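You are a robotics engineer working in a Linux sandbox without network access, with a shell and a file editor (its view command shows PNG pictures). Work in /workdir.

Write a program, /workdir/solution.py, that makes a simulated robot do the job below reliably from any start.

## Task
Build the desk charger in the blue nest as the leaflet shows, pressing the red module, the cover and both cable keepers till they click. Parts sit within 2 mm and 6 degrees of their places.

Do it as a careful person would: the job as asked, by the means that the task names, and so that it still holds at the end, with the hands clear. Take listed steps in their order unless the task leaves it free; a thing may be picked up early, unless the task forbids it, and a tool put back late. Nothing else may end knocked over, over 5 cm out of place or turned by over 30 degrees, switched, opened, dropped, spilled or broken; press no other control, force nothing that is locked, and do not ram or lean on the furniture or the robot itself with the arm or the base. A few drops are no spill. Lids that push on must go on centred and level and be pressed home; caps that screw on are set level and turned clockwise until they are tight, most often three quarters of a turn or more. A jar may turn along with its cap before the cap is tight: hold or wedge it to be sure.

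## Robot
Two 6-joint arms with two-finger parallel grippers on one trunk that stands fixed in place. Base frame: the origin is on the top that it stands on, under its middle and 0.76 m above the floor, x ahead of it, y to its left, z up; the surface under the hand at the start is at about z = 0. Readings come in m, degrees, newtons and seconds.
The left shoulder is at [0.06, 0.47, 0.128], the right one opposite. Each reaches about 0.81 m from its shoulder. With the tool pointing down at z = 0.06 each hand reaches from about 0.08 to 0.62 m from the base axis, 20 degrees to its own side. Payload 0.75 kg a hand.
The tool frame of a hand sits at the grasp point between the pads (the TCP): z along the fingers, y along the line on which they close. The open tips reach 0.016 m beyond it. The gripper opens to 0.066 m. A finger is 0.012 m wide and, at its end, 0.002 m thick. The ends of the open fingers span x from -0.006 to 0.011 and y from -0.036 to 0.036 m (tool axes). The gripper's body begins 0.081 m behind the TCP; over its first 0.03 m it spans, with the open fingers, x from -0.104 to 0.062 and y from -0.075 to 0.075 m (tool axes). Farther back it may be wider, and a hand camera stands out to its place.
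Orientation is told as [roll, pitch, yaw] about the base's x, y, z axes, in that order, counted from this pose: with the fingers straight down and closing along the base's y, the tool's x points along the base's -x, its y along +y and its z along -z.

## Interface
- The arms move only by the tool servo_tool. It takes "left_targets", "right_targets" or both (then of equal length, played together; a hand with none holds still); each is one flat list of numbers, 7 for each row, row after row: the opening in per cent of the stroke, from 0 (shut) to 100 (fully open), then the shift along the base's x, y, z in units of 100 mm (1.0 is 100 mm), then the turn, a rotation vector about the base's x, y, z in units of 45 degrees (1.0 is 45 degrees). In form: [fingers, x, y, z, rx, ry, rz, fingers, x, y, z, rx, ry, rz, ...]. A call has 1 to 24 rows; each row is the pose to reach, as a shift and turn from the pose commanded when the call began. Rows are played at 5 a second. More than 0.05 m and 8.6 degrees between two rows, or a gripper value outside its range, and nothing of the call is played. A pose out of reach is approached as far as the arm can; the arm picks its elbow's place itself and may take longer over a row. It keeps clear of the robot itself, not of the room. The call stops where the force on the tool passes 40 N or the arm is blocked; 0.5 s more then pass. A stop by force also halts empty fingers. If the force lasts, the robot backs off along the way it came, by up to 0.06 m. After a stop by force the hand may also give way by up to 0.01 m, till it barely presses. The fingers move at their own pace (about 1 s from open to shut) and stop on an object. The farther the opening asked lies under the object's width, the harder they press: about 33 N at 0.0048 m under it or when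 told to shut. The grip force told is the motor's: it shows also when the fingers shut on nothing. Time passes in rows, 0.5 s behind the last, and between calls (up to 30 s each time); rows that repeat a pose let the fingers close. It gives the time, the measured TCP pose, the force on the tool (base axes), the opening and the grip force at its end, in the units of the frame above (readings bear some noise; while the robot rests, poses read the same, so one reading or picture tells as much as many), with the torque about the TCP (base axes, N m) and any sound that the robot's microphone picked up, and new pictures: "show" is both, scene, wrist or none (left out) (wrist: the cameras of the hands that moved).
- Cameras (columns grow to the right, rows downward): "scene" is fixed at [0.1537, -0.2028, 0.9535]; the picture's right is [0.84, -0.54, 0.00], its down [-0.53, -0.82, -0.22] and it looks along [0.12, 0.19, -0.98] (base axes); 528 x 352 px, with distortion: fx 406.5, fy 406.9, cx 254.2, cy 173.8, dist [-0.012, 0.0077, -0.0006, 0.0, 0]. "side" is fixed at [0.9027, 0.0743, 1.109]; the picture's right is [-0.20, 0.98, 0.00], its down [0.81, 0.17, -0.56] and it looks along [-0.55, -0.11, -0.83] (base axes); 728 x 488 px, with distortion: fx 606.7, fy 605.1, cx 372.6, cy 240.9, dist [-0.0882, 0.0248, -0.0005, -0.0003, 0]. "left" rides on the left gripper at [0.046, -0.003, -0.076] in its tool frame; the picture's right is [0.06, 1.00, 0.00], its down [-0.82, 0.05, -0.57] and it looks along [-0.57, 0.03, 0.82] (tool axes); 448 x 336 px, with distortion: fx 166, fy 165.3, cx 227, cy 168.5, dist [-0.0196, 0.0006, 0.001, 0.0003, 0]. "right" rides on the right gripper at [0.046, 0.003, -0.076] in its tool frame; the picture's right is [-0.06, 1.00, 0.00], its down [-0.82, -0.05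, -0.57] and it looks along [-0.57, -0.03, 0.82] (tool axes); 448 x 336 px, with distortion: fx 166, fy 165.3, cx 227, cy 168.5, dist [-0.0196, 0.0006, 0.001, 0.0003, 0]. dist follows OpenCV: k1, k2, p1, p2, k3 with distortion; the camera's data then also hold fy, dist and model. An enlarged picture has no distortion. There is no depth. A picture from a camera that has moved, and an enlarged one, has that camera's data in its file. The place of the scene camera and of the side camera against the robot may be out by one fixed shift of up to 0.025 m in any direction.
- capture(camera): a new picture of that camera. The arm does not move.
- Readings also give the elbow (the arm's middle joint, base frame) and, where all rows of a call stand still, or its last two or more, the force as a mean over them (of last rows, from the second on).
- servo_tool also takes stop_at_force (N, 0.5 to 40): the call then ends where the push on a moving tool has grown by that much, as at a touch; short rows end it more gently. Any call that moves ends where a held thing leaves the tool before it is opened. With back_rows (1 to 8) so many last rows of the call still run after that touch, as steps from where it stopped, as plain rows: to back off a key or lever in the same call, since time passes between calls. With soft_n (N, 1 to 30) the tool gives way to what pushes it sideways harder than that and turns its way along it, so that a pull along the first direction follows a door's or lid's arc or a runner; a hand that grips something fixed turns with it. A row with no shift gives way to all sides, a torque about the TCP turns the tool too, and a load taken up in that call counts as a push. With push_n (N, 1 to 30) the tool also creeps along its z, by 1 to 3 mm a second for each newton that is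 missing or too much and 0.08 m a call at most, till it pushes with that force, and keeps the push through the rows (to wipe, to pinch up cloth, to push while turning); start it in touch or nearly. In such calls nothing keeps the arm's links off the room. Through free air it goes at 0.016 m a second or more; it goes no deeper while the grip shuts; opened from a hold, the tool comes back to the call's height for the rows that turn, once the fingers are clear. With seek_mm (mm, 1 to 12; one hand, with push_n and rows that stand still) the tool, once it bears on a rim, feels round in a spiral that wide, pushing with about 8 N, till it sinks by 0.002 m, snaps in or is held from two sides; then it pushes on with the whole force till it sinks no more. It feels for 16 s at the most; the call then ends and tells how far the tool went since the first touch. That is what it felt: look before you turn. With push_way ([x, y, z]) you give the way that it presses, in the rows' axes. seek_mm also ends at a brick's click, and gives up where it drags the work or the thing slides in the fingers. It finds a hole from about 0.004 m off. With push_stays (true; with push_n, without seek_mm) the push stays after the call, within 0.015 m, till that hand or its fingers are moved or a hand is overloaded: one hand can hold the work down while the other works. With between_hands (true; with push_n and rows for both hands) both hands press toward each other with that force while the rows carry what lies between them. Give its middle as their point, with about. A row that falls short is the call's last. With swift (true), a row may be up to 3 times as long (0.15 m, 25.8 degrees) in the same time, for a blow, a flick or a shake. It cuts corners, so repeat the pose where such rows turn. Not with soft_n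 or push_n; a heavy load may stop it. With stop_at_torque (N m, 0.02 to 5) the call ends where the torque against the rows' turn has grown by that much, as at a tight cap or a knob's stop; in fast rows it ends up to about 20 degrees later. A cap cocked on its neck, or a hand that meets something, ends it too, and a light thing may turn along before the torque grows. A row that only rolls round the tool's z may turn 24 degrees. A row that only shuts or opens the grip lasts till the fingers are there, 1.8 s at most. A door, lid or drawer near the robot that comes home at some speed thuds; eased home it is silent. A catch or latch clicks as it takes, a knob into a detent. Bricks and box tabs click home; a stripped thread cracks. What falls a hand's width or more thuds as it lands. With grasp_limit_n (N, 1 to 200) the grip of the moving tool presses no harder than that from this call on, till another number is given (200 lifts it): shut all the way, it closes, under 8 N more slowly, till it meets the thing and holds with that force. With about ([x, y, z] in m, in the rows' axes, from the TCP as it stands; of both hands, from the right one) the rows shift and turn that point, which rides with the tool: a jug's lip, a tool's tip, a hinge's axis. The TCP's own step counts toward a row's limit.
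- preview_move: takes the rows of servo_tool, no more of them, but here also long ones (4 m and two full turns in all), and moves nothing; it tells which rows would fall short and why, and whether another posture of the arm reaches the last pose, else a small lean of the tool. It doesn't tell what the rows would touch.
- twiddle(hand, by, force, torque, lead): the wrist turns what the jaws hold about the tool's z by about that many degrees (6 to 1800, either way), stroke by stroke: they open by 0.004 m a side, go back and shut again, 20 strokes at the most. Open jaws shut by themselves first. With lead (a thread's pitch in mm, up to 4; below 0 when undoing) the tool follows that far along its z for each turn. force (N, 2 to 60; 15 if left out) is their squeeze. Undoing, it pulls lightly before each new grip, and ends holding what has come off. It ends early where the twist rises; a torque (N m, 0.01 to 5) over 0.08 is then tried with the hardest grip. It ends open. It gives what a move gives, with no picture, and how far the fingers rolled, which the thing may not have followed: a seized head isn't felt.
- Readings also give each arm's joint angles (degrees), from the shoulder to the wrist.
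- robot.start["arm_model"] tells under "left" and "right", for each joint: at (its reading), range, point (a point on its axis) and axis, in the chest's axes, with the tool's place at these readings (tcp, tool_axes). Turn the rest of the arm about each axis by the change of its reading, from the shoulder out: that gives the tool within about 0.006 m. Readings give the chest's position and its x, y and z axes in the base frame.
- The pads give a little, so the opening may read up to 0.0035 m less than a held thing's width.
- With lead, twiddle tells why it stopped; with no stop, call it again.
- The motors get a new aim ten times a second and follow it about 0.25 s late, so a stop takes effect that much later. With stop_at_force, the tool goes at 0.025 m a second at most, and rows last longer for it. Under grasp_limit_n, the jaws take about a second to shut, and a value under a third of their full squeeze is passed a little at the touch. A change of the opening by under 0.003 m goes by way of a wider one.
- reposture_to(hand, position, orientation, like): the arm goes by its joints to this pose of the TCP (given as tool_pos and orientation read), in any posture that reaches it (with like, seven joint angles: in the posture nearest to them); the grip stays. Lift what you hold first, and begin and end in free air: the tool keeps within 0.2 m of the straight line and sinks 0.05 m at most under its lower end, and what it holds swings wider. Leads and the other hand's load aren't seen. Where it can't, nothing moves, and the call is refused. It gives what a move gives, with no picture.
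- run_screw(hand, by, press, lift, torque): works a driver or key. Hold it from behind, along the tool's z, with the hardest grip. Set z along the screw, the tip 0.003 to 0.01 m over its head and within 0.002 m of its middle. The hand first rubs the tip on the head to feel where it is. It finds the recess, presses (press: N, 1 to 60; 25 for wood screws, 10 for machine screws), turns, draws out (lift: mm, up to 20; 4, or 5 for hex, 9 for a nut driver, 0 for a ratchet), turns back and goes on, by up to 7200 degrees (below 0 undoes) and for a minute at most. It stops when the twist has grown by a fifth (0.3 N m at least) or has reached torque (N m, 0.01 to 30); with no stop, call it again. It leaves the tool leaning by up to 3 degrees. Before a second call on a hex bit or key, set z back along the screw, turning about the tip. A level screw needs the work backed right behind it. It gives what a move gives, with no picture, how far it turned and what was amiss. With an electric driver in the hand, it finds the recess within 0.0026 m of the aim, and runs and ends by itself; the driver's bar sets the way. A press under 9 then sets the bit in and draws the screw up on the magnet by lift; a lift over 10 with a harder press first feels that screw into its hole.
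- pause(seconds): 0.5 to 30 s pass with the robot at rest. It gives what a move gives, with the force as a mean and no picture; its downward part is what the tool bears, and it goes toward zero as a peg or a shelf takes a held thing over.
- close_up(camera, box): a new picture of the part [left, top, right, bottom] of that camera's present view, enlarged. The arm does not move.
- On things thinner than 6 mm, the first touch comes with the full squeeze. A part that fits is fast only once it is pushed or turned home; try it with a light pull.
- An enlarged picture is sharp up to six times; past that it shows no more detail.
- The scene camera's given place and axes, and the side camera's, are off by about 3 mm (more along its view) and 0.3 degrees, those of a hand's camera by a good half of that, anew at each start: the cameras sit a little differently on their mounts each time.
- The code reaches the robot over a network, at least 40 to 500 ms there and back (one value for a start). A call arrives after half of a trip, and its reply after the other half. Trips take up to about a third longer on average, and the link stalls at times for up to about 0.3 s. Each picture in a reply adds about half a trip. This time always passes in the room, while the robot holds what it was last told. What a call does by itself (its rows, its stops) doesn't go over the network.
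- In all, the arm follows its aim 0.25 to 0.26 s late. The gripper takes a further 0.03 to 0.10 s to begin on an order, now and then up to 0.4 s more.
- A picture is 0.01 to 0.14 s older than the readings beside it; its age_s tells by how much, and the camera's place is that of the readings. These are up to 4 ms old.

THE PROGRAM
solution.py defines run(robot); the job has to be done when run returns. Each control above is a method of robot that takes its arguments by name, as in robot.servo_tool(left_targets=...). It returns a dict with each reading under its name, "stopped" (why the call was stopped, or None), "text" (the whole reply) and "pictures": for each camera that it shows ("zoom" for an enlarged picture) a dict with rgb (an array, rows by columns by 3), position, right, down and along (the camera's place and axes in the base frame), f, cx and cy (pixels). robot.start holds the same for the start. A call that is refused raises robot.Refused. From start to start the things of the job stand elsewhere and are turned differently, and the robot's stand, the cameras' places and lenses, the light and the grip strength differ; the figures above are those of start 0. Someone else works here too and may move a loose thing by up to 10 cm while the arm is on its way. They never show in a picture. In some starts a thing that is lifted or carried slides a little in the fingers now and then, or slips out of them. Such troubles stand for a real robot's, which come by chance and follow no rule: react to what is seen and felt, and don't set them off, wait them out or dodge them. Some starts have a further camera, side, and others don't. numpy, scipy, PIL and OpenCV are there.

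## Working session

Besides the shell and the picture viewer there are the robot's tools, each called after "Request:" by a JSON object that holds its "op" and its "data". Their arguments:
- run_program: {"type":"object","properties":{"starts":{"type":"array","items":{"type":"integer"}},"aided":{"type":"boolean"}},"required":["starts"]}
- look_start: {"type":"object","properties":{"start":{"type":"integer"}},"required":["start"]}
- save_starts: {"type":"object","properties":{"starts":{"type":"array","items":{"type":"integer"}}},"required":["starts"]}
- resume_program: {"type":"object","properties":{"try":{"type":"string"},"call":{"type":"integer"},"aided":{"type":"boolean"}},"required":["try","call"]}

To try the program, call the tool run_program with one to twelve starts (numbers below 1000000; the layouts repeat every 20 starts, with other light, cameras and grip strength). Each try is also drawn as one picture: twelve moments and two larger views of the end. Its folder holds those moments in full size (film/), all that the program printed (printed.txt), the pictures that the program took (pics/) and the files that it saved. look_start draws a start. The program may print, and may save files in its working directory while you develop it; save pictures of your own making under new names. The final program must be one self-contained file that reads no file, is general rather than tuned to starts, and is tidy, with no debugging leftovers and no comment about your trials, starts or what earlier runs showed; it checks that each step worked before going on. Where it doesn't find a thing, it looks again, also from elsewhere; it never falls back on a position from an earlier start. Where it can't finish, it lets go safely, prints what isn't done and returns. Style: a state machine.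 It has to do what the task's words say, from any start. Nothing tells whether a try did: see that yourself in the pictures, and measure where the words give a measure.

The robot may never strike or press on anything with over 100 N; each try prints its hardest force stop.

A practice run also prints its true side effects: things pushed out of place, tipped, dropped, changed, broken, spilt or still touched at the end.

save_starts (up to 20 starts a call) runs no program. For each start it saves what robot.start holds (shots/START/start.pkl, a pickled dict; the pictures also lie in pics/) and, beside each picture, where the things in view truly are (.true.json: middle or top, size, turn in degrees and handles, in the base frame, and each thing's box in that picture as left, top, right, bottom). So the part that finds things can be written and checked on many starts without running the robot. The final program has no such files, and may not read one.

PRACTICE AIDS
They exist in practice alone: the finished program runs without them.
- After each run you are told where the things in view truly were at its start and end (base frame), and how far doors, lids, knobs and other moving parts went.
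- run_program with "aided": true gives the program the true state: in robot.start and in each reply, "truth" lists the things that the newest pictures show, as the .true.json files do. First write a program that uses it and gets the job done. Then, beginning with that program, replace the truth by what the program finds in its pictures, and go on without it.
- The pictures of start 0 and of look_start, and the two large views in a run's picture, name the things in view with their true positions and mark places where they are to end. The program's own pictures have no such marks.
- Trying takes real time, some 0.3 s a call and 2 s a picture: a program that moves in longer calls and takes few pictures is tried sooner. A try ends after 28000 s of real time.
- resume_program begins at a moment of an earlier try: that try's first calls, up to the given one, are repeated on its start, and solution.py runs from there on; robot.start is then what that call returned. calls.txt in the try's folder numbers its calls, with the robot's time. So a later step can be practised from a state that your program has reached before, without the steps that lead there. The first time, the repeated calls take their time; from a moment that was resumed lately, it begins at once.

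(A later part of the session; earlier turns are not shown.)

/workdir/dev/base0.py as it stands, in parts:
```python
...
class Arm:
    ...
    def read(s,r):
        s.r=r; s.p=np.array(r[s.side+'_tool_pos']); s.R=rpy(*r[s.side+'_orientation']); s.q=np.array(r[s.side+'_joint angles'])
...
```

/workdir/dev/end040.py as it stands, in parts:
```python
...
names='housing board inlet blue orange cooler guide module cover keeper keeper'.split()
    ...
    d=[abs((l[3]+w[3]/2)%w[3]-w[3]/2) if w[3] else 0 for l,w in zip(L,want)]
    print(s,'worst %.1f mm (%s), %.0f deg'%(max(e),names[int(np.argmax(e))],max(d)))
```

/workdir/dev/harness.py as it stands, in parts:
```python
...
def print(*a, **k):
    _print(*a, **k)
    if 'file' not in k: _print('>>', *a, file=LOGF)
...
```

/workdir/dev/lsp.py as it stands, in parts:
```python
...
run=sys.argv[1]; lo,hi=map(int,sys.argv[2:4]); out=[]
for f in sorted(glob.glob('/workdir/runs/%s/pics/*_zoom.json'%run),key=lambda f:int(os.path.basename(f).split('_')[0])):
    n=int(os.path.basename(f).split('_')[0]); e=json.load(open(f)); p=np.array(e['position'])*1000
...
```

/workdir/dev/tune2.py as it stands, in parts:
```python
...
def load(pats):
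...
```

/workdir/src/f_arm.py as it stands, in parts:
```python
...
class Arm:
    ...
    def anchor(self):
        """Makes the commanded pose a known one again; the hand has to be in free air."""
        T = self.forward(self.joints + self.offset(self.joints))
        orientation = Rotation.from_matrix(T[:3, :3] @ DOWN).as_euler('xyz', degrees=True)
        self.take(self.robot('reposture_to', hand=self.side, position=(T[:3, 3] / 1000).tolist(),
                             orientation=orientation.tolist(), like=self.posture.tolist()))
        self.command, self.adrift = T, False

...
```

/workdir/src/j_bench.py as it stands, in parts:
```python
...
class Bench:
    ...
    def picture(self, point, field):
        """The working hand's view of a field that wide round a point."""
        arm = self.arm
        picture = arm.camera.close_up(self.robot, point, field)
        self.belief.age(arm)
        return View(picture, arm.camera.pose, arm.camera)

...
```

```bash
cd /workdir && python - <<'EOF'
s=open('dev/end040.py').read()
a=s.index('D={'); b=s.index('names=')
D='''D={
1070:"188 -68 11 -63;189 -67 26 -63;189 -67 33 -63;166 -24 33 -63;223 -105 33 -63;199 -117 33 -63;188 -65 33 117;205 -89 36 -65;195 -78 35 117;189 -67 42 -62;174 -39 57 118;185 -60 57 -62",
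1071:"195 67 11 174;195 67 26 -6;195 67 33 -6;146 72 33 -6;245 75 33 -6;242 49 33 -6;195 67 33 174;222 68 36 -4;208 65 35 174;195 67 42 -6;187 68 57 173;163 70 57 -6",
1072:"210 -9 11 -96;210 -8 26 84;210 -9 33 83;205 -57 33 84;203 42 33 84;229 39 33 84;210 -10 33 -97;209 18 36 -124;212 4 35 -97;210 -8 42 84;210 -16 57 -96;207 -40 57 84",
1073:"230 89 11 -92;230 89 26 89;229 89 33 88;228 40 33 88;218 138 33 88;244 137 33 88;229 89 33 -92;226 117 36 -92;230 102 35 -91;230 89 42 88;228 57 57 -92;229 81 57 -92",
1074:"175 -53 11 -106;175 -53 26 74;175 -53 33 74;161 -99 33 74;176 -2 33 74;201 -9 33 74;174 -53 33 -106;179 -26 36 -74;178 -40 35 73;175 -53 42 74;173 -60 57 -106;166 -83 57 74",
1075:"187 -94 11 -118;187 -93 26 62;187 -94 33 63;164 -136 33 62;198 -44 33 62;221 -56 33 62;186 -95 33 -117;195 -68 36 46;193 -82 35 -118;187 -93 42 62;172 -121 57 -118;183 -100 57 -118",
1078:"180 58 11 -158;180 57 26 22;180 57 33 22;135 39 33 22;220 88 33 22;230 63 33 22;179 56 33 -158;203 71 36 19;192 62 35 -158;180 57 42 22;150 45 57 22;172 54 57 -158",
1080:"190 -74 11 -76;190 -75 26 -76;190 -75 33 -75;178 -27 33 -76;215 -119 33 -76;189 -125 33 -76;190 -73 33 105;201 -100 36 -108;194 -87 35 105;190 -75 42 -76;183 -44 57 -77;188 -67 57 104",
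1081:"226 -28 11 -85;226 -28 26 -86;226 -28 33 -86;223 20 33 -86;243 -76 33 -86;217 -78 33 -86;227 -27 33 95;232 -55 36 -177;227 -41 35 94;226 -28 42 -86;224 4 57 94;226 -20 57 94",
1085:"188 -107 11 -112;188 -106 26 67;188 -106 33 67;169 -151 33 68;194 -56 33 68;218 -66 33 68;187 -107 33 -114;195 -80 36 -72;193 -94 35 -113;188 -106 42 68;176 -136 57 68;185 -114 57 -112",
1087:"179 -134 11 105;179 -134 26 -75;179 -134 33 -75;166 -86 33 -75;204 -177 33 -75;179 -184 33 -75;178 -133 33 -75;190 -159 36 -42;182 -146 35 -75;179 -134 42 -75;177 -126 57 -75;170 -103 57 105",
1094:"175 -53 11 -106;175 -54 26 74;175 -54 33 74;162 -101 33 74;176 -3 33 74;201 -10 33 74;nan nan nan nan;179 -26 36 74;179 -41 35 73;175 -54 42 75;173 -61 57 -105;167 -85 57 74"}
'''
t=(s[:a]+D+s[b:]).replace('max(e),names[int(np.argmax(e))],max(d)','np.nanmax(e),names[int(np.nanargmax(e))],np.nanmax(d)')
open('dev/end041.py','w').write(t)
EOF
python dev/end041.py; cat > dev/seq.py <<'EOF'
# seq.py run -> lists the pictures with their call numbers and marks the overhead ones; seq.py run out n... -> montage
import sys,glob,os,json,cv2,numpy as np
run='/workdir/runs/'+sys.argv[1]
fs=sorted(glob.glob(run+'/pics/*_zoom.png'),key=lambda f:int(os.path.basename(f).split('_')[0]))
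calls=[l.split() for l in open(run+'/calls.txt') if 'close_up' in l]
if len(sys.argv)==2:
    print(len(fs),len(calls))
    print(' '.join('%d:%s%s'%(i,c[1].split('.')[0],'T' if json.load(open(f[:-3]+'json'))['position'][2]>0.7 else '') for i,(f,c) in enumerate(zip(fs,calls))))
else:
    ims=[]
    for i in map(int,sys.argv[3:]):
        im=cv2.resize(cv2.imread(fs[i]),(448,336)); cv2.putText(im,'%s #%d %ss'%(sys.argv[1][-4:],i,calls[i][1]),(5,18),0,0.6,(0,255,255),2); ims.append(im)
    while len(ims)%4: ims.append(ims[0]*0)
    cv2.imwrite(sys.argv[2],np.vstack([np.hstack(ims[k:k+4]) for k in range(0,len(ims),4)]))
EOF
for s in 1094 1074 1081 1087; do echo == $s; python dev/seq.py 041_start$s; done; grep -n "stopped on its way" -B32 -A6 src/f_arm.py
```

```text
1070 worst 1.4 mm (housing), 1 deg
1071 worst 1.0 mm (cooler), 1 deg
1072 worst 1.3 mm (guide), 1 deg
1073 worst 1.4 mm (keeper), 1 deg
1074 worst 1.2 mm (cooler), 1 deg
1075 worst 1.4 mm (guide), 1 deg
1078 worst 1.0 mm (housing), 0 deg
1080 worst 1.1 mm (cooler), 1 deg
1081 worst 1.1 mm (cooler), 1 deg
1085 worst 1.1 mm (orange), 1 deg
1087 worst 1.1 mm (inlet), 0 deg
1094 worst 1.0 mm (guide), 1 deg
== 1094
172 172
0:13T 1:13T 2:13T 3:14T 4:14T 5:14T 6:14T 7:14T 8:15T 9:22 10:22 11:25 12:28 13:36 14:39 15:79 16:79 17:82 18:85 19:92 20:95 21:97 22:101 23:109 24:122 25:129 26:131 27:134 28:139 29:148 30:156 31:160 32:173 33:179 34:190 35:201 36:206 37:219 38:223 39:228 40:237 41:240 42:242 43:250 44:259 45:263 46:266 47:271 48:277 49:290 50:295 51:297 52:306 53:316 54:325 55:329 56:343 57:349 58:363 59:372 60:378 61:381 62:394 63:403 64:410 65:414 66:418 67:427 68:437 69:448 70:459 71:463 72:471 73:483 74:489 75:492 76:511 77:514 78:516 79:520 80:528 81:540 82:549 83:552 84:567 85:583 86:587 87:590 88:599 89:608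 90:613 91:616 92:621 93:624 94:637 95:644 96:646 97:655 98:665 99:669 100:672 101:675 102:682 103:694 104:701 105:713 106:717 107:720 108:731 109:735 110:737 111:747 112:755 113:759 114:761 115:765 116:770 117:786 118:811T 119:811T 120:811T 121:812T 122:812T 123:812T 124:812T 125:812T 126:812T 127:818 128:822 129:825 130:829 131:836 132:847 133:852 134:873 135:877 136:881 137:893 138:900 139:903 140:905 141:910 142:937 143:942 144:944 145:956 146:962 147:971 148:985 149:995 150:1007 151:1010 152:1019 153:1033 154:1041 155:1054 156:1057 157:1065 158:1075 159:1077 160:1080 161:1098 162:1102 163:1112 164:1117 165:1122 166:1139 167:1146 168:1148 169:1167 170:1171 171:1175
== 1074
212 212
0:14T 1:15T 2:15T 3:16T 4:16T 5:17T 6:17T 7:18T 8:18T 9:18T 10:19T 11:26 12:27 13:31 14:35 15:43 16:47 17:91 18:92 19:94 20:99 21:107 22:110 23:112 24:117 25:125 26:140 27:148 28:150 29:154 30:159 31:169 32:178 33:183 34:197 35:203 36:215 37:227 38:232 39:246 40:251 41:259 42:275 43:278 44:281 45:291 46:300 47:305 48:309 49:318 50:331 51:345 52:355 53:358 54:368 55:378 56:382 57:398 58:405 59:419 60:434 61:440 62:443 63:451 64:462 65:465 66:477T 67:477T 68:478T 69:478T 70:479T 71:479T 72:480T 73:480T 74:481T 75:481T 76:482T 77:488 78:491 79:493 80:504 81:528 82:536 83:546 84:557 85:568 86:582 87:586 88:596 89:606 90:613 91:616 92:637 93:640 94:644 95:649 96:658T 97:658T 98:659T 99:659T 100:660T 101:660T 102:660T 103:661T 104:661T 105:662T 106:662T 107:676 108:681 109:691 110:701 111:713 112:716 113:736 114:747 115:752 116:756 117:761 118:770T 119:770T 120:771T 121:771T 122:771T 123:772T 124:772T 125:773T 126:773T 127:774T 128:774T 129:782 130:787 131:795T 132:796T 133:796T 134:797T 135:797T 136:798T 137:798T 138:799T 139:799T 140:800T 141:800T 142:808 143:813 144:830 145:841 146:846 147:855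 148:864T 149:864T 150:865T 151:865T 152:875 153:880 154:884 155:896 156:903 157:906 158:917 159:927 160:932 161:935 162:940 163:951 164:963 165:968 166:971 167:982 168:992 169:996 170:999 171:1003 172:1009 173:1026 174:1044 175:1051 176:1054 177:1057 178:1062 179:1100 180:1105 181:1107 182:1110 183:1114 184:1119 185:1130 186:1134 187:1137 188:1156 189:1161 190:1172 191:1176 192:1185T 193:1186T 194:1186T 195:1187T 196:1187T 197:1188T 198:1188T 199:1189T 200:1189T 201:1190T 202:1190T 203:1200 204:1205 205:1209 206:1221 207:1230 208:1233 209:1252 210:1257 211:1261
== 1081
163 163
0:13T 1:13T 2:13T 3:13T 4:13T 5:13T 6:13T 7:13T 8:13T 9:13T 10:14T 11:14T 12:21 13:22 14:24 15:28 16:35 17:37 18:61 19:66 20:72 21:84 22:88 23:90 24:92 25:97 26:106 27:114 28:118 29:128 30:129 31:131 32:135 33:142 34:145 35:147 36:152 37:156 38:168 39:172 40:174 41:183 42:191 43:195 44:207 45:211 46:219 47:230 48:233 49:236 50:244 51:252 52:257 53:267 54:272 55:279 56:290 57:292 58:304 59:308 60:321 61:332 62:338 63:340 64:347 65:356 66:359 67:371 68:378 69:387 70:397 71:405 72:417 73:420 74:435 75:444T 76:444T 77:444T 78:444T 79:445T 80:445T 81:445T 82:445T 83:445T 84:445T 85:445T 86:445T 87:451 88:454 89:464 90:469 91:479 92:491 93:493 94:504 95:508 96:513 97:522 98:523 99:535 100:539 101:553 102:563 103:570 104:573 105:592 106:595 107:608 108:614 109:623 110:633 111:635 112:637 113:647 114:654 115:658 116:670 117:675 118:678 119:687 120:689 121:691 122:704 123:712 124:717 125:720 126:724 127:728 128:737 129:743 130:745 131:759 132:768 133:772 134:774 135:777 136:784 137:791 138:804 139:807 140:809 141:812 142:816 143:839 144:842 145:845 146:848 147:852 148:862 149:871 150:877 151:879 152:896 153:900 154:902 155:906 156:913 157:922 158:926 159:929 160:946 161:950 162:953
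== 1087
146 146
0:15T 1:16T 2:16T 3:17T 4:17T 5:18T 6:18T 7:19T 8:19T 9:20T 10:20T 11:27 12:28 13:31 14:35 15:43 16:47 17:75 18:84 19:101 20:101 21:104 22:112 23:116 24:119 25:124 26:141 27:145 28:148 29:151 30:157 31:167 32:176 33:182 34:194 35:200 36:205 37:217 38:221 39:224 40:233 41:244 42:248 43:262 44:266 45:281 46:292 47:300 48:303 49:313 50:323 51:329 52:333 53:339 54:350 55:368T 56:369T 57:369T 58:370T 59:370T 60:370T 61:371T 62:371T 63:372T 64:372T 65:373T 66:379 67:382 68:386 69:392 70:406 71:416 72:421 73:435 74:441 75:451 76:463 77:471 78:474 79:483 80:496 81:500 82:512 83:517 84:534 85:547 86:551 87:554 88:573 89:579 90:589 91:594 92:602 93:615 94:618 95:621 96:633 97:643 98:648 99:662 100:667 101:671 102:683 103:686 104:689 105:705 106:715 107:721 108:724 109:729 110:732 111:743 112:748 113:751 114:771 115:782 116:787 117:789 118:793 119:800 120:808 121:823 122:827 123:830 124:833 125:838 126:867 127:871 128:875 129:887 130:895 131:898 132:913 133:919 134:922 135:943 136:950 137:967 138:972 139:981 140:993 141:1001 142:1004 143:1026 144:1030 145:1033
152-        return None
153-
154-    @staticmethod
155-    def fits_row(A, B):
156-        return np.linalg.norm(A[:3, 3] - B[:3, 3]) < 42 and angle(A @ inv(B)) < 8
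157-
158-    def levers(self):
159-        """The levers, in m, by which the joints push the fingertips down."""
160-        heights = (self.forward(self.joints + np.vstack([np.zeros(6), np.eye(6)])) @ np.r_[TIP, 1])[:, 2]
161-        return np.degrees(heights[0] - heights[1:]) / 1000
162-
163-    def follow(self, way, free=True, force=0):
164-        """Moves through joint readings, leading each joint by its friction, and learns from where it ends.
165-
166-        free: nothing is to be touched. force: how hard the tool bears down meanwhile.
167-        """
168-        way = np.array(way)
169-        sense = np.clip(np.diff(way, axis=0, prepend=[self.joints]) / 0.02, -1, 1)
170-        if force:
171-            sense[:, 1] = 1
172-        leading = way + sense * self.friction
173-        aims = np.vstack([leading, leading[-1], way[-1]]) + self.offset(np.vstack([way, way[-1], way[-1]]))
174-        aims += force * self.levers() / self.STIFFNESS
175-        commands, last = [], self.inverse(self.command)
176-        for q in aims:
177-            for count in itertools.count(1):
178-                poses = self.forward(np.linspace(last, q, count + 1))
179-                if all(map(self.fits_row, poses, poses[1:])):
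180-                    break
181-            commands += list(poses[1:])
182-            last = q
183-        if self.play(commands) and free:
184:            raise Trouble(f'the {self.side} hand was stopped on its way')
185-        miss, height = way[-1] - self.joints, self.pose[2, 3]
186-        self.adrift |= free and np.abs(miss).max() > 1.5
187-        if free and not self.adrift and (height > 60 or height < self.true_pose(way[-1])[2, 3] + 4):
188-            miss = np.clip(miss, -0.5, 0.5)
189-            self.droop += 0.25 * miss
190-            self.friction = np.clip(self.friction + 0.08 * miss * sense[-1], 0.03, 1.2)
```

View /workdir/runs/041_start1094/film.png

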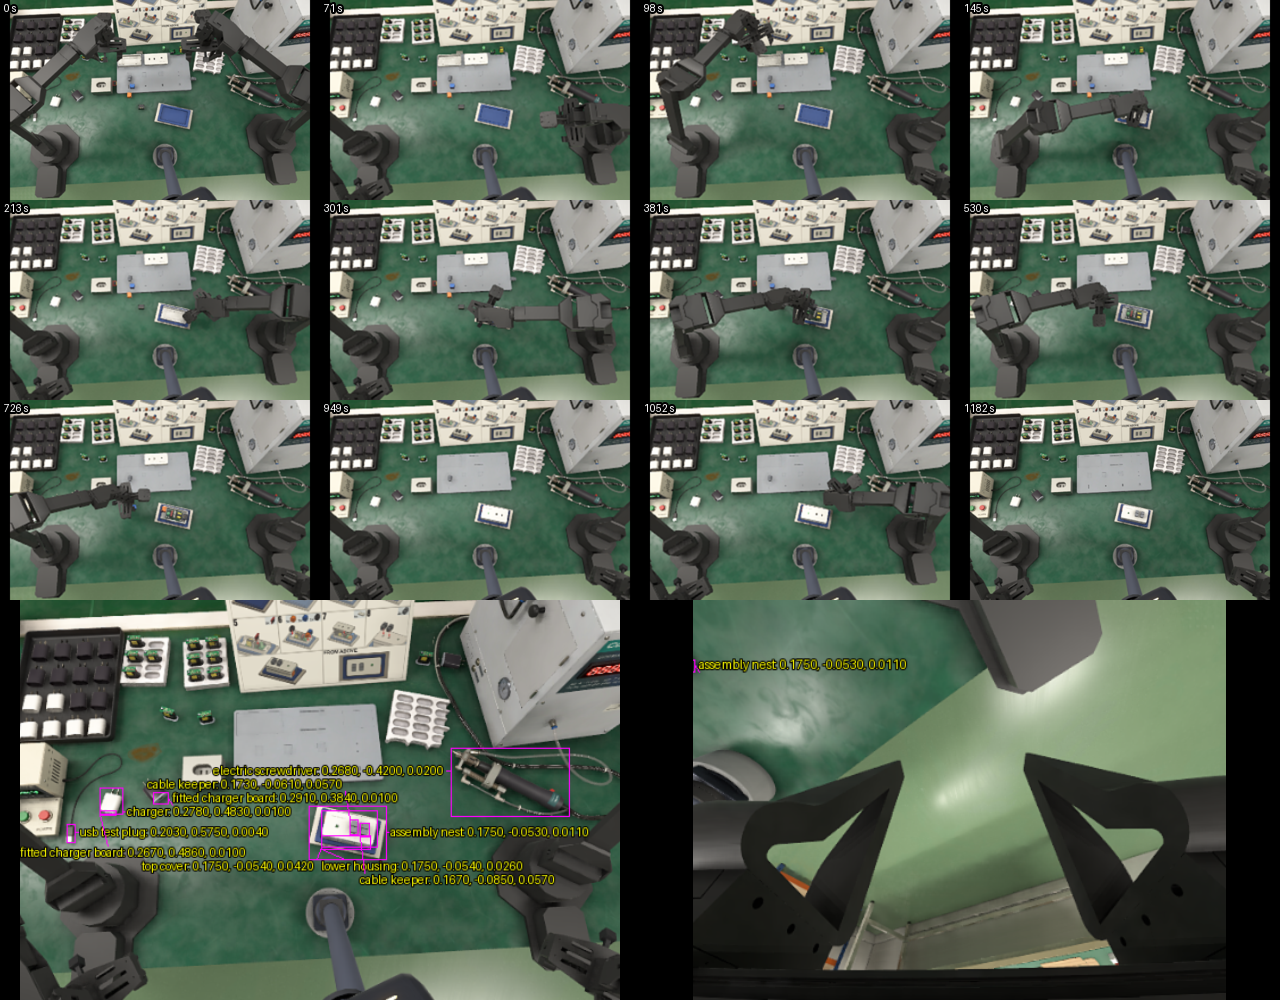

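```bash
cd /workdir && python dev/seq.py 041_start1094 dev/look_1094.png 115 116 117 127 128 129 130 131 132 133 134 135 && python dev/seq.py 041_start1074 dev/look_1074a.png 58 59 60 61 62 63 64 65 77 78 79 80 && python dev/seq.py 041_start1081 dev/look_1081.png 72 73 74 89 90 91 92 93 && python dev/seq.py 041_start1087 dev/look_1087.png 52 53 54 68 69 70 71 72 && awk '$2>=765 && $2<=815' runs/041_start1094/calls.txt; sed -n 95,153p src/f_arm.py; ls runs/041_start1094/film
```

```text
422 765.2 s servo_tool
423 765.3 s close_up
424 770.5 s servo_tool
425 770.6 s close_up
426 776.2 s servo_tool
427 778.0 s servo_tool
428 782.6 s servo_tool
429 785.9 s servo_tool
430 786.0 s close_up
431 788.0 s servo_tool
432 790.2 s servo_tool
433 791.6 s servo_tool
434 792.8 s servo_tool
435 794.0 s servo_tool
436 795.6 s servo_tool
437 797.5 s servo_tool
438 800.0 s servo_tool
439 802.6 s servo_tool
440 803.5 s reposture_to
441 808.1 s servo_tool
442 811.4 s servo_tool
443 811.5 s close_up
444 811.6 s close_up
445 811.8 s close_up
446 812.0 s close_up
447 812.2 s close_up
448 812.4 s close_up
449 812.5 s close_up
450 812.7 s close_up
451 812.9 s close_up

    @property
    def pose(self):
        return self.true_pose(self.joints)

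    def aim(self, T):
        """The joint readings at which the tool truly has this pose."""
        q = self.inverse(T)
        return q - self.terms(q) @ self.error

    def fingers(self):
        return [Thing(FINGERS[s], shift(0, s * self.width / 2, 0), self) for s in SIDES]

    def slope(self):
        """How the tool's pose depends on the error's parts."""
        q = self.joints + self.terms(self.joints) @ self.error
        here = self.forward(q)
        return np.array([gap(T, here) for T in self.forward(q + 0.01 * np.eye(6))]).T * 100 @ self.terms(q)

    def correct(self, step):
        self.error = self.error + step

    def strain(self, T):
        """A cost for coming near the joints' limits, or near the pole with the forearm; infinite if too near."""
        q, span = self.aim(T), (T[..., :3, 3] - T[..., :3, 2] * self.HAND - self.shoulder)[..., :2]
        share = np.clip(-span @ self.shoulder[:2] / (span * span).sum(-1), 0, 1)
        pole = np.linalg.norm(self.shoulder[:2] + share[..., None] * span, axis=-1, keepdims=True)
        room = np.concatenate([np.minimum(q - self.LOW, self.HIGH - q), pole - 50], -1)
        cost = (np.clip(1 - room / (10, 10, 22, 50, 12, 14, 35), 0, 1) ** 2).sum(-1)
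        return np.where((room > 0).all(-1), cost, np.inf)

    def take(self, reply):
        """Takes in the readings of a reply."""
        def value(name):
            return np.array(reply[f'{self.side}_{name}'], float)

        R = Rotation.from_euler('xyz', value('orientation'), degrees=True).as_matrix() @ DOWN
        self.reading = pose(R, value('tool_pos') * 1000)
        self.joints, self.posture = self.inverse(self.reading), value('joint angles')
        self.width = float(value('grip_width')) * 1000

    def offset(self, q):
        """By how much the command has to exceed the joint readings for the arm to stay there."""
        shoulder, elbow = map(np.multiply.outer, self.loads(q), self.SAG)
        return self.droop + shoulder + elbow

    def play(self, commands, **options):
        """Runs through commanded poses. Returns why it was stopped, or None."""
        for first in range(0, len(commands), 20):
            chunk = commands[first:first + 20]
            rows = [np.r_[100 * self.opening / self.STROKE, gap(T, self.command) / self.ROW_UNITS] for T in chunk]
            reply = self.robot('servo_tool', **{f'{self.side}_targets': np.ravel(rows).tolist()}, **options)
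            self.take(reply)
            self.command = chunk[-1]
            if reply['stopped']:
                self.command, self.adrift = self.reading, True
                return reply['stopped']
        return None

00_0s.png
01_71s.png
02_98s.png
03_145s.png
04_213s.png
05_301s.png
06_381s.png
07_530s.png
08_726s.png
09_949s.png
10_1052s.png
11_1182s.png
```

View /workdir/dev/look_1094.png

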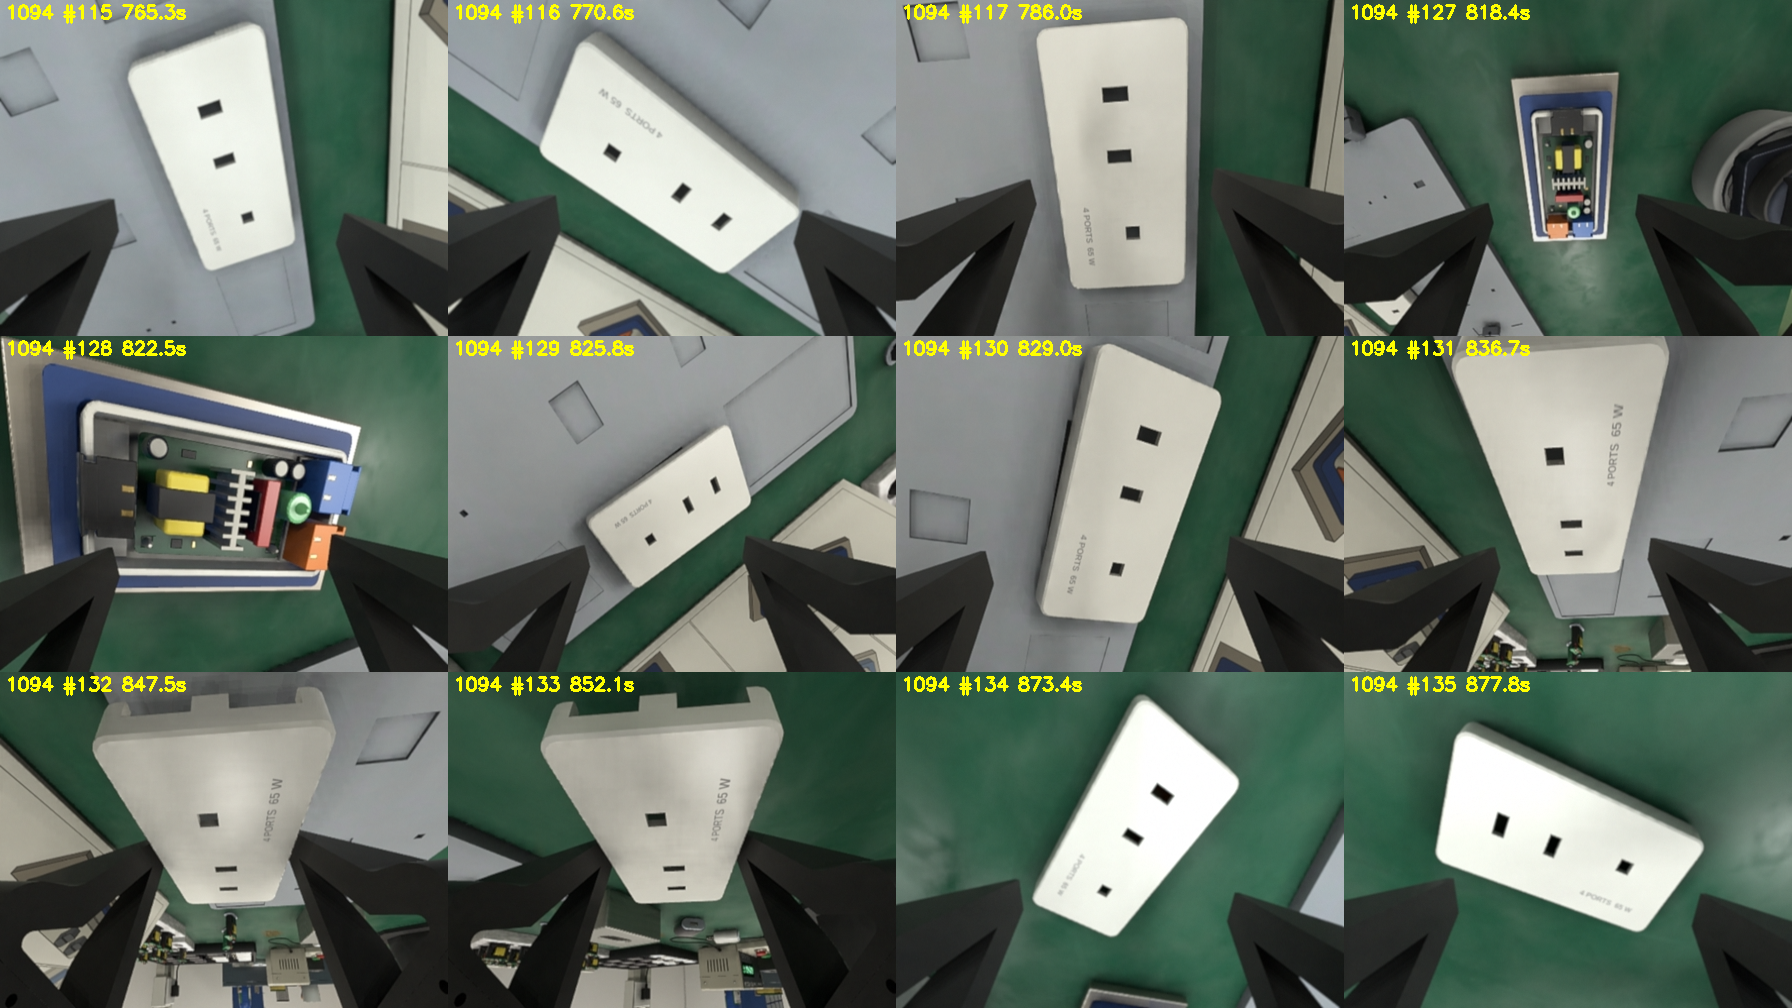

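View /workdir/dev/look_1074a.png

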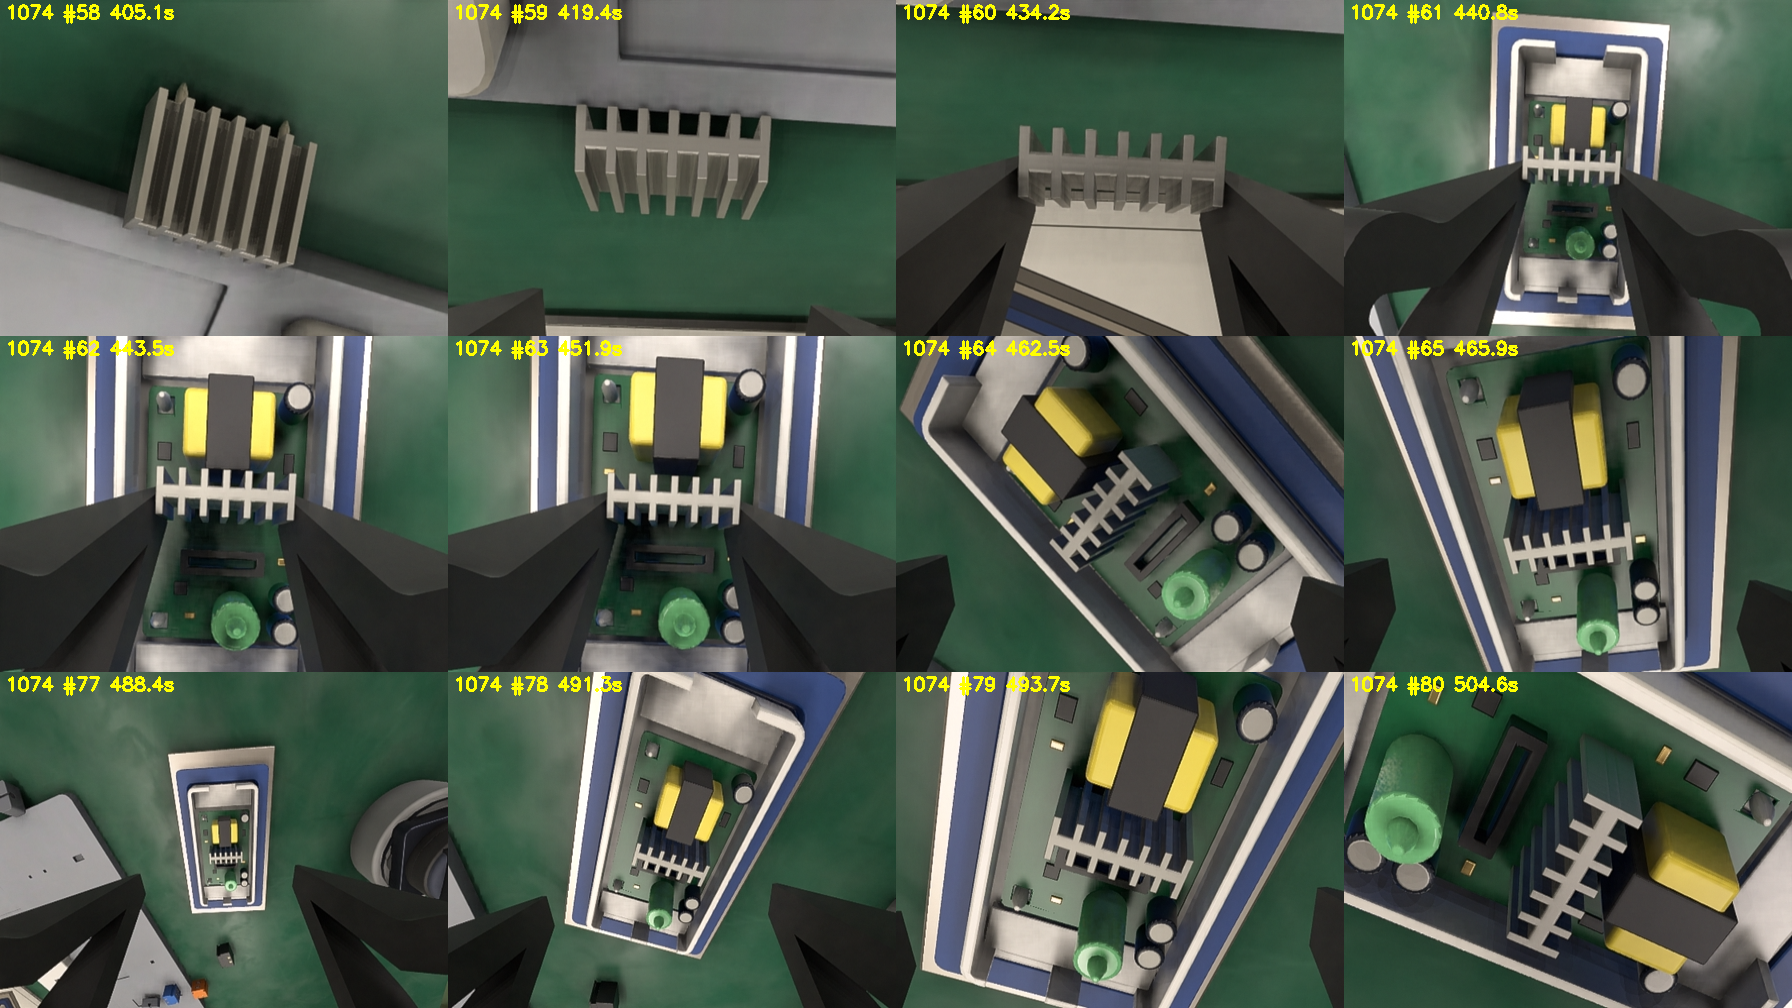

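View /workdir/dev/look_1081.png

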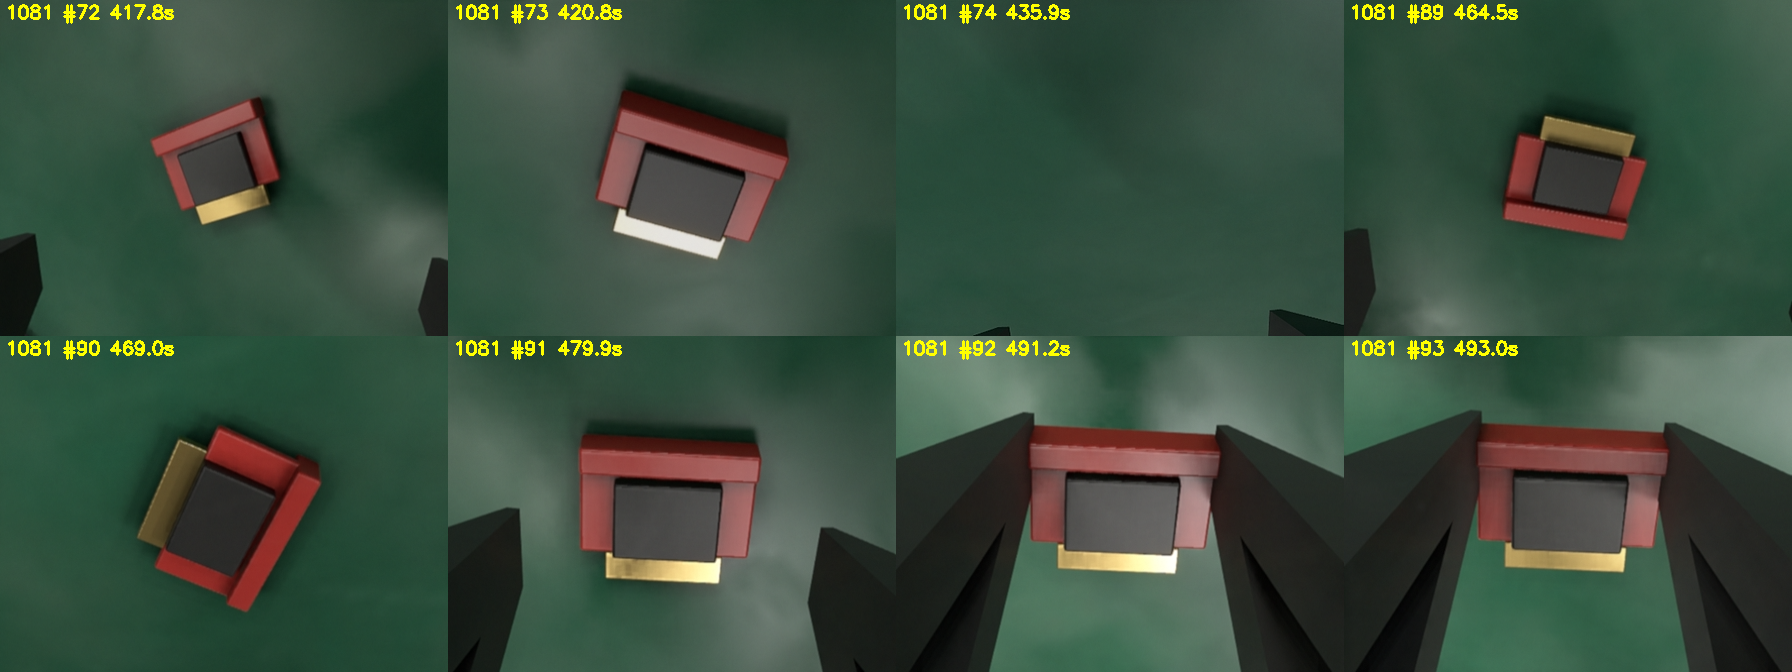

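View /workdir/dev/look_1087.png

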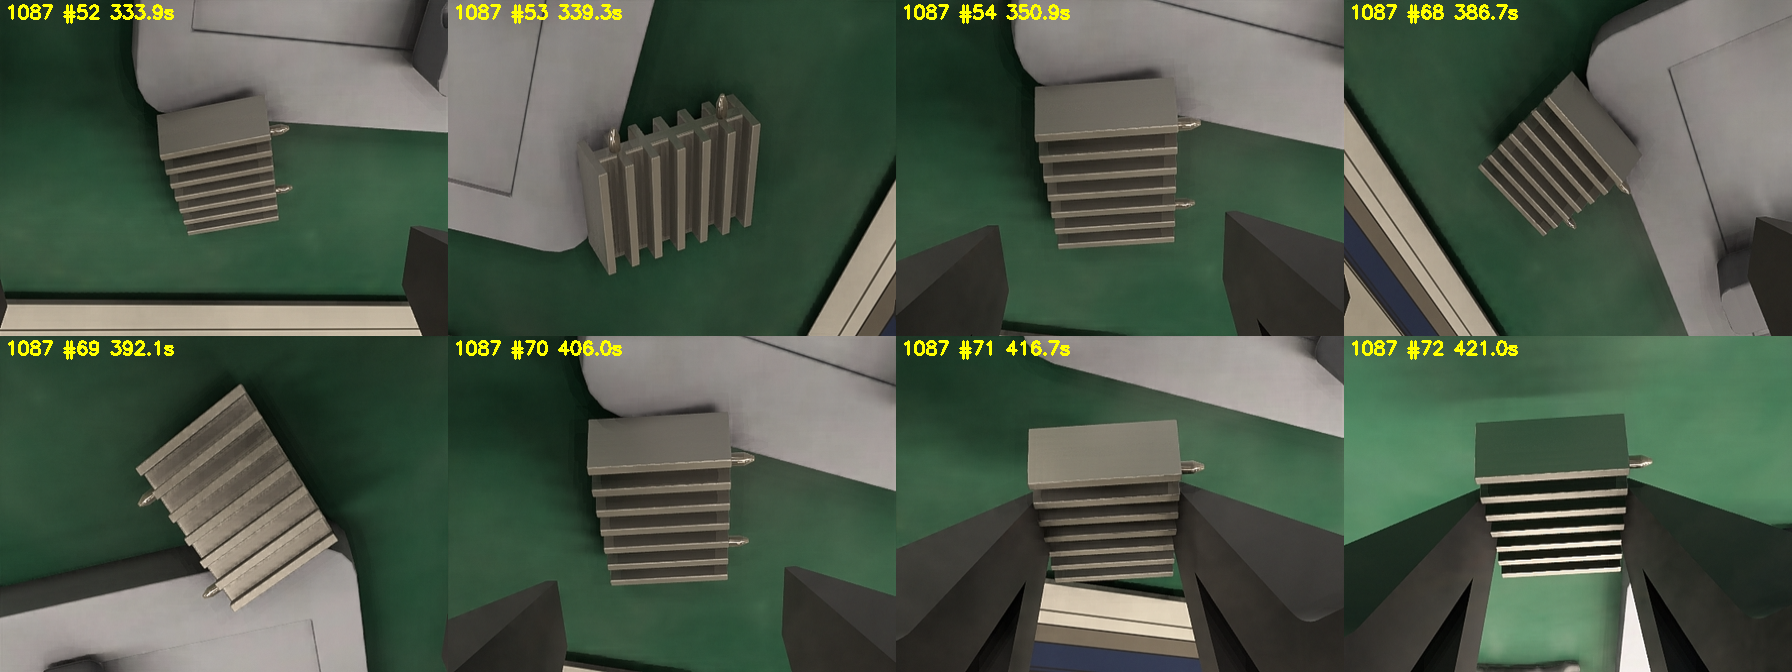

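```bash
cd /workdir && export OMP_NUM_THREADS=1 OPENBLAS_NUM_THREADS=1; for d in runs/041_*; do r=$(basename $d); echo -n "$r overhead looks at: "; python dev/seq.py $r | tail -1 | tr ' ' '\n' | awk -F: '{t=($2~/T/); if(t&&!p) printf "#%s/%s ",$1,$2; p=t}'; echo; done; python dev/seq.py 041_start1074 dev/look_1074b.png 91 92 93 94 95 107 108 109 116 117 129 130 142 143 144 145 146 147 152 153 190 191 203 204; python - <<'EOF'
import cv2
im=cv2.imread('/workdir/dev/look_1074b.png'); cv2.imwrite('/workdir/dev/look_1074b.png',cv2.resize(im,None,fx=0.72,fy=0.72,interpolation=cv2.INTER_AREA))
EOF
grep -n "^def fit" -A8 src/d_fit.py; grep -n "^def camera_pose" -A5 src/*.py; grep -n "class View" -A16 src/d_fit.py; cmp solution.py runs/041_start1094/solution.py && echo "solution.py is the tested file"
```

```text
041_start1070 overhead looks at: #0/14T 
041_start1071 overhead looks at: #0/13T 
041_start1072 overhead looks at: #0/13T #69/423T 
041_start1073 overhead looks at: #0/13T 
041_start1074 overhead looks at: #0/14T #66/477T #96/658T #118/770T #131/795T #148/864T #192/1185T 
041_start1075 overhead looks at: #0/14T 
041_start1078 overhead looks at: #0/14T 
041_start1080 overhead looks at: #0/13T 
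041_start1081 overhead looks at: #0/13T #75/444T 
041_start1085 overhead looks at: #0/15T #55/338T 
041_start1087 overhead looks at: #0/15T #55/368T 
041_start1094 overhead looks at: #0/13T #118/811T 
157:def fit(model, T, views, widths=(5, 3, 1.6, 1.0), prior=None, most=500):
158-    """Moves a pose till the model's edges lie on the pictures'.
159-
160-    widths: how far off, in pixels, an edge may be in each round.
161-    prior: a pose and the 6x6 information that holds the result near it.
162-    Returns the pose, the share of edges found, and the information in the pictures.
163-    """
164-    info, contours = np.zeros((6, 6)), []
165-    for width in widths:
src/d_fit.py:5:def camera_pose(picture):
src/d_fit.py-6-    u, _, vt = np.linalg.svd(np.c_[picture['right'], picture['down'], picture['along']])
src/d_fit.py-7-    return pose(u @ vt, np.array(picture['position']) * 1000)
src/d_fit.py-8-
src/d_fit.py-9-
src/d_fit.py-10-class View:
10:class View:
11-    """An undistorted picture, the pose of its camera, and the things that may stand in the way."""
12-
13-    def __init__(self, picture, camera, source=None):
14-        self.picture, self.source = picture, source
15-        self.mount = inv(source.pose) @ camera if source else None
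16-        self.rgb = cv2.GaussianBlur(picture['rgb'].astype(np.float32), (0, 0), 0.8)
17-        self.f, self.centre = picture['f'], np.array([picture['cx'], picture['cy']])
18-        self.shape = np.array(self.rgb.shape[1::-1])
19-        self.camera, self.blockers, self.colours = camera, [], {}
20-        self.dx = cv2.Scharr(self.rgb, cv2.CV_32F, 1, 0, scale=1 / 32)
21-        self.dy = cv2.Scharr(self.rgb, cv2.CV_32F, 0, 1, scale=1 / 32)
22-
23-    def refresh(self):
24-        """Takes over what has been learnt since about where the camera is."""
25-        self.camera = self.source.pose @ self.mount
26-
solution.py is the tested file
```

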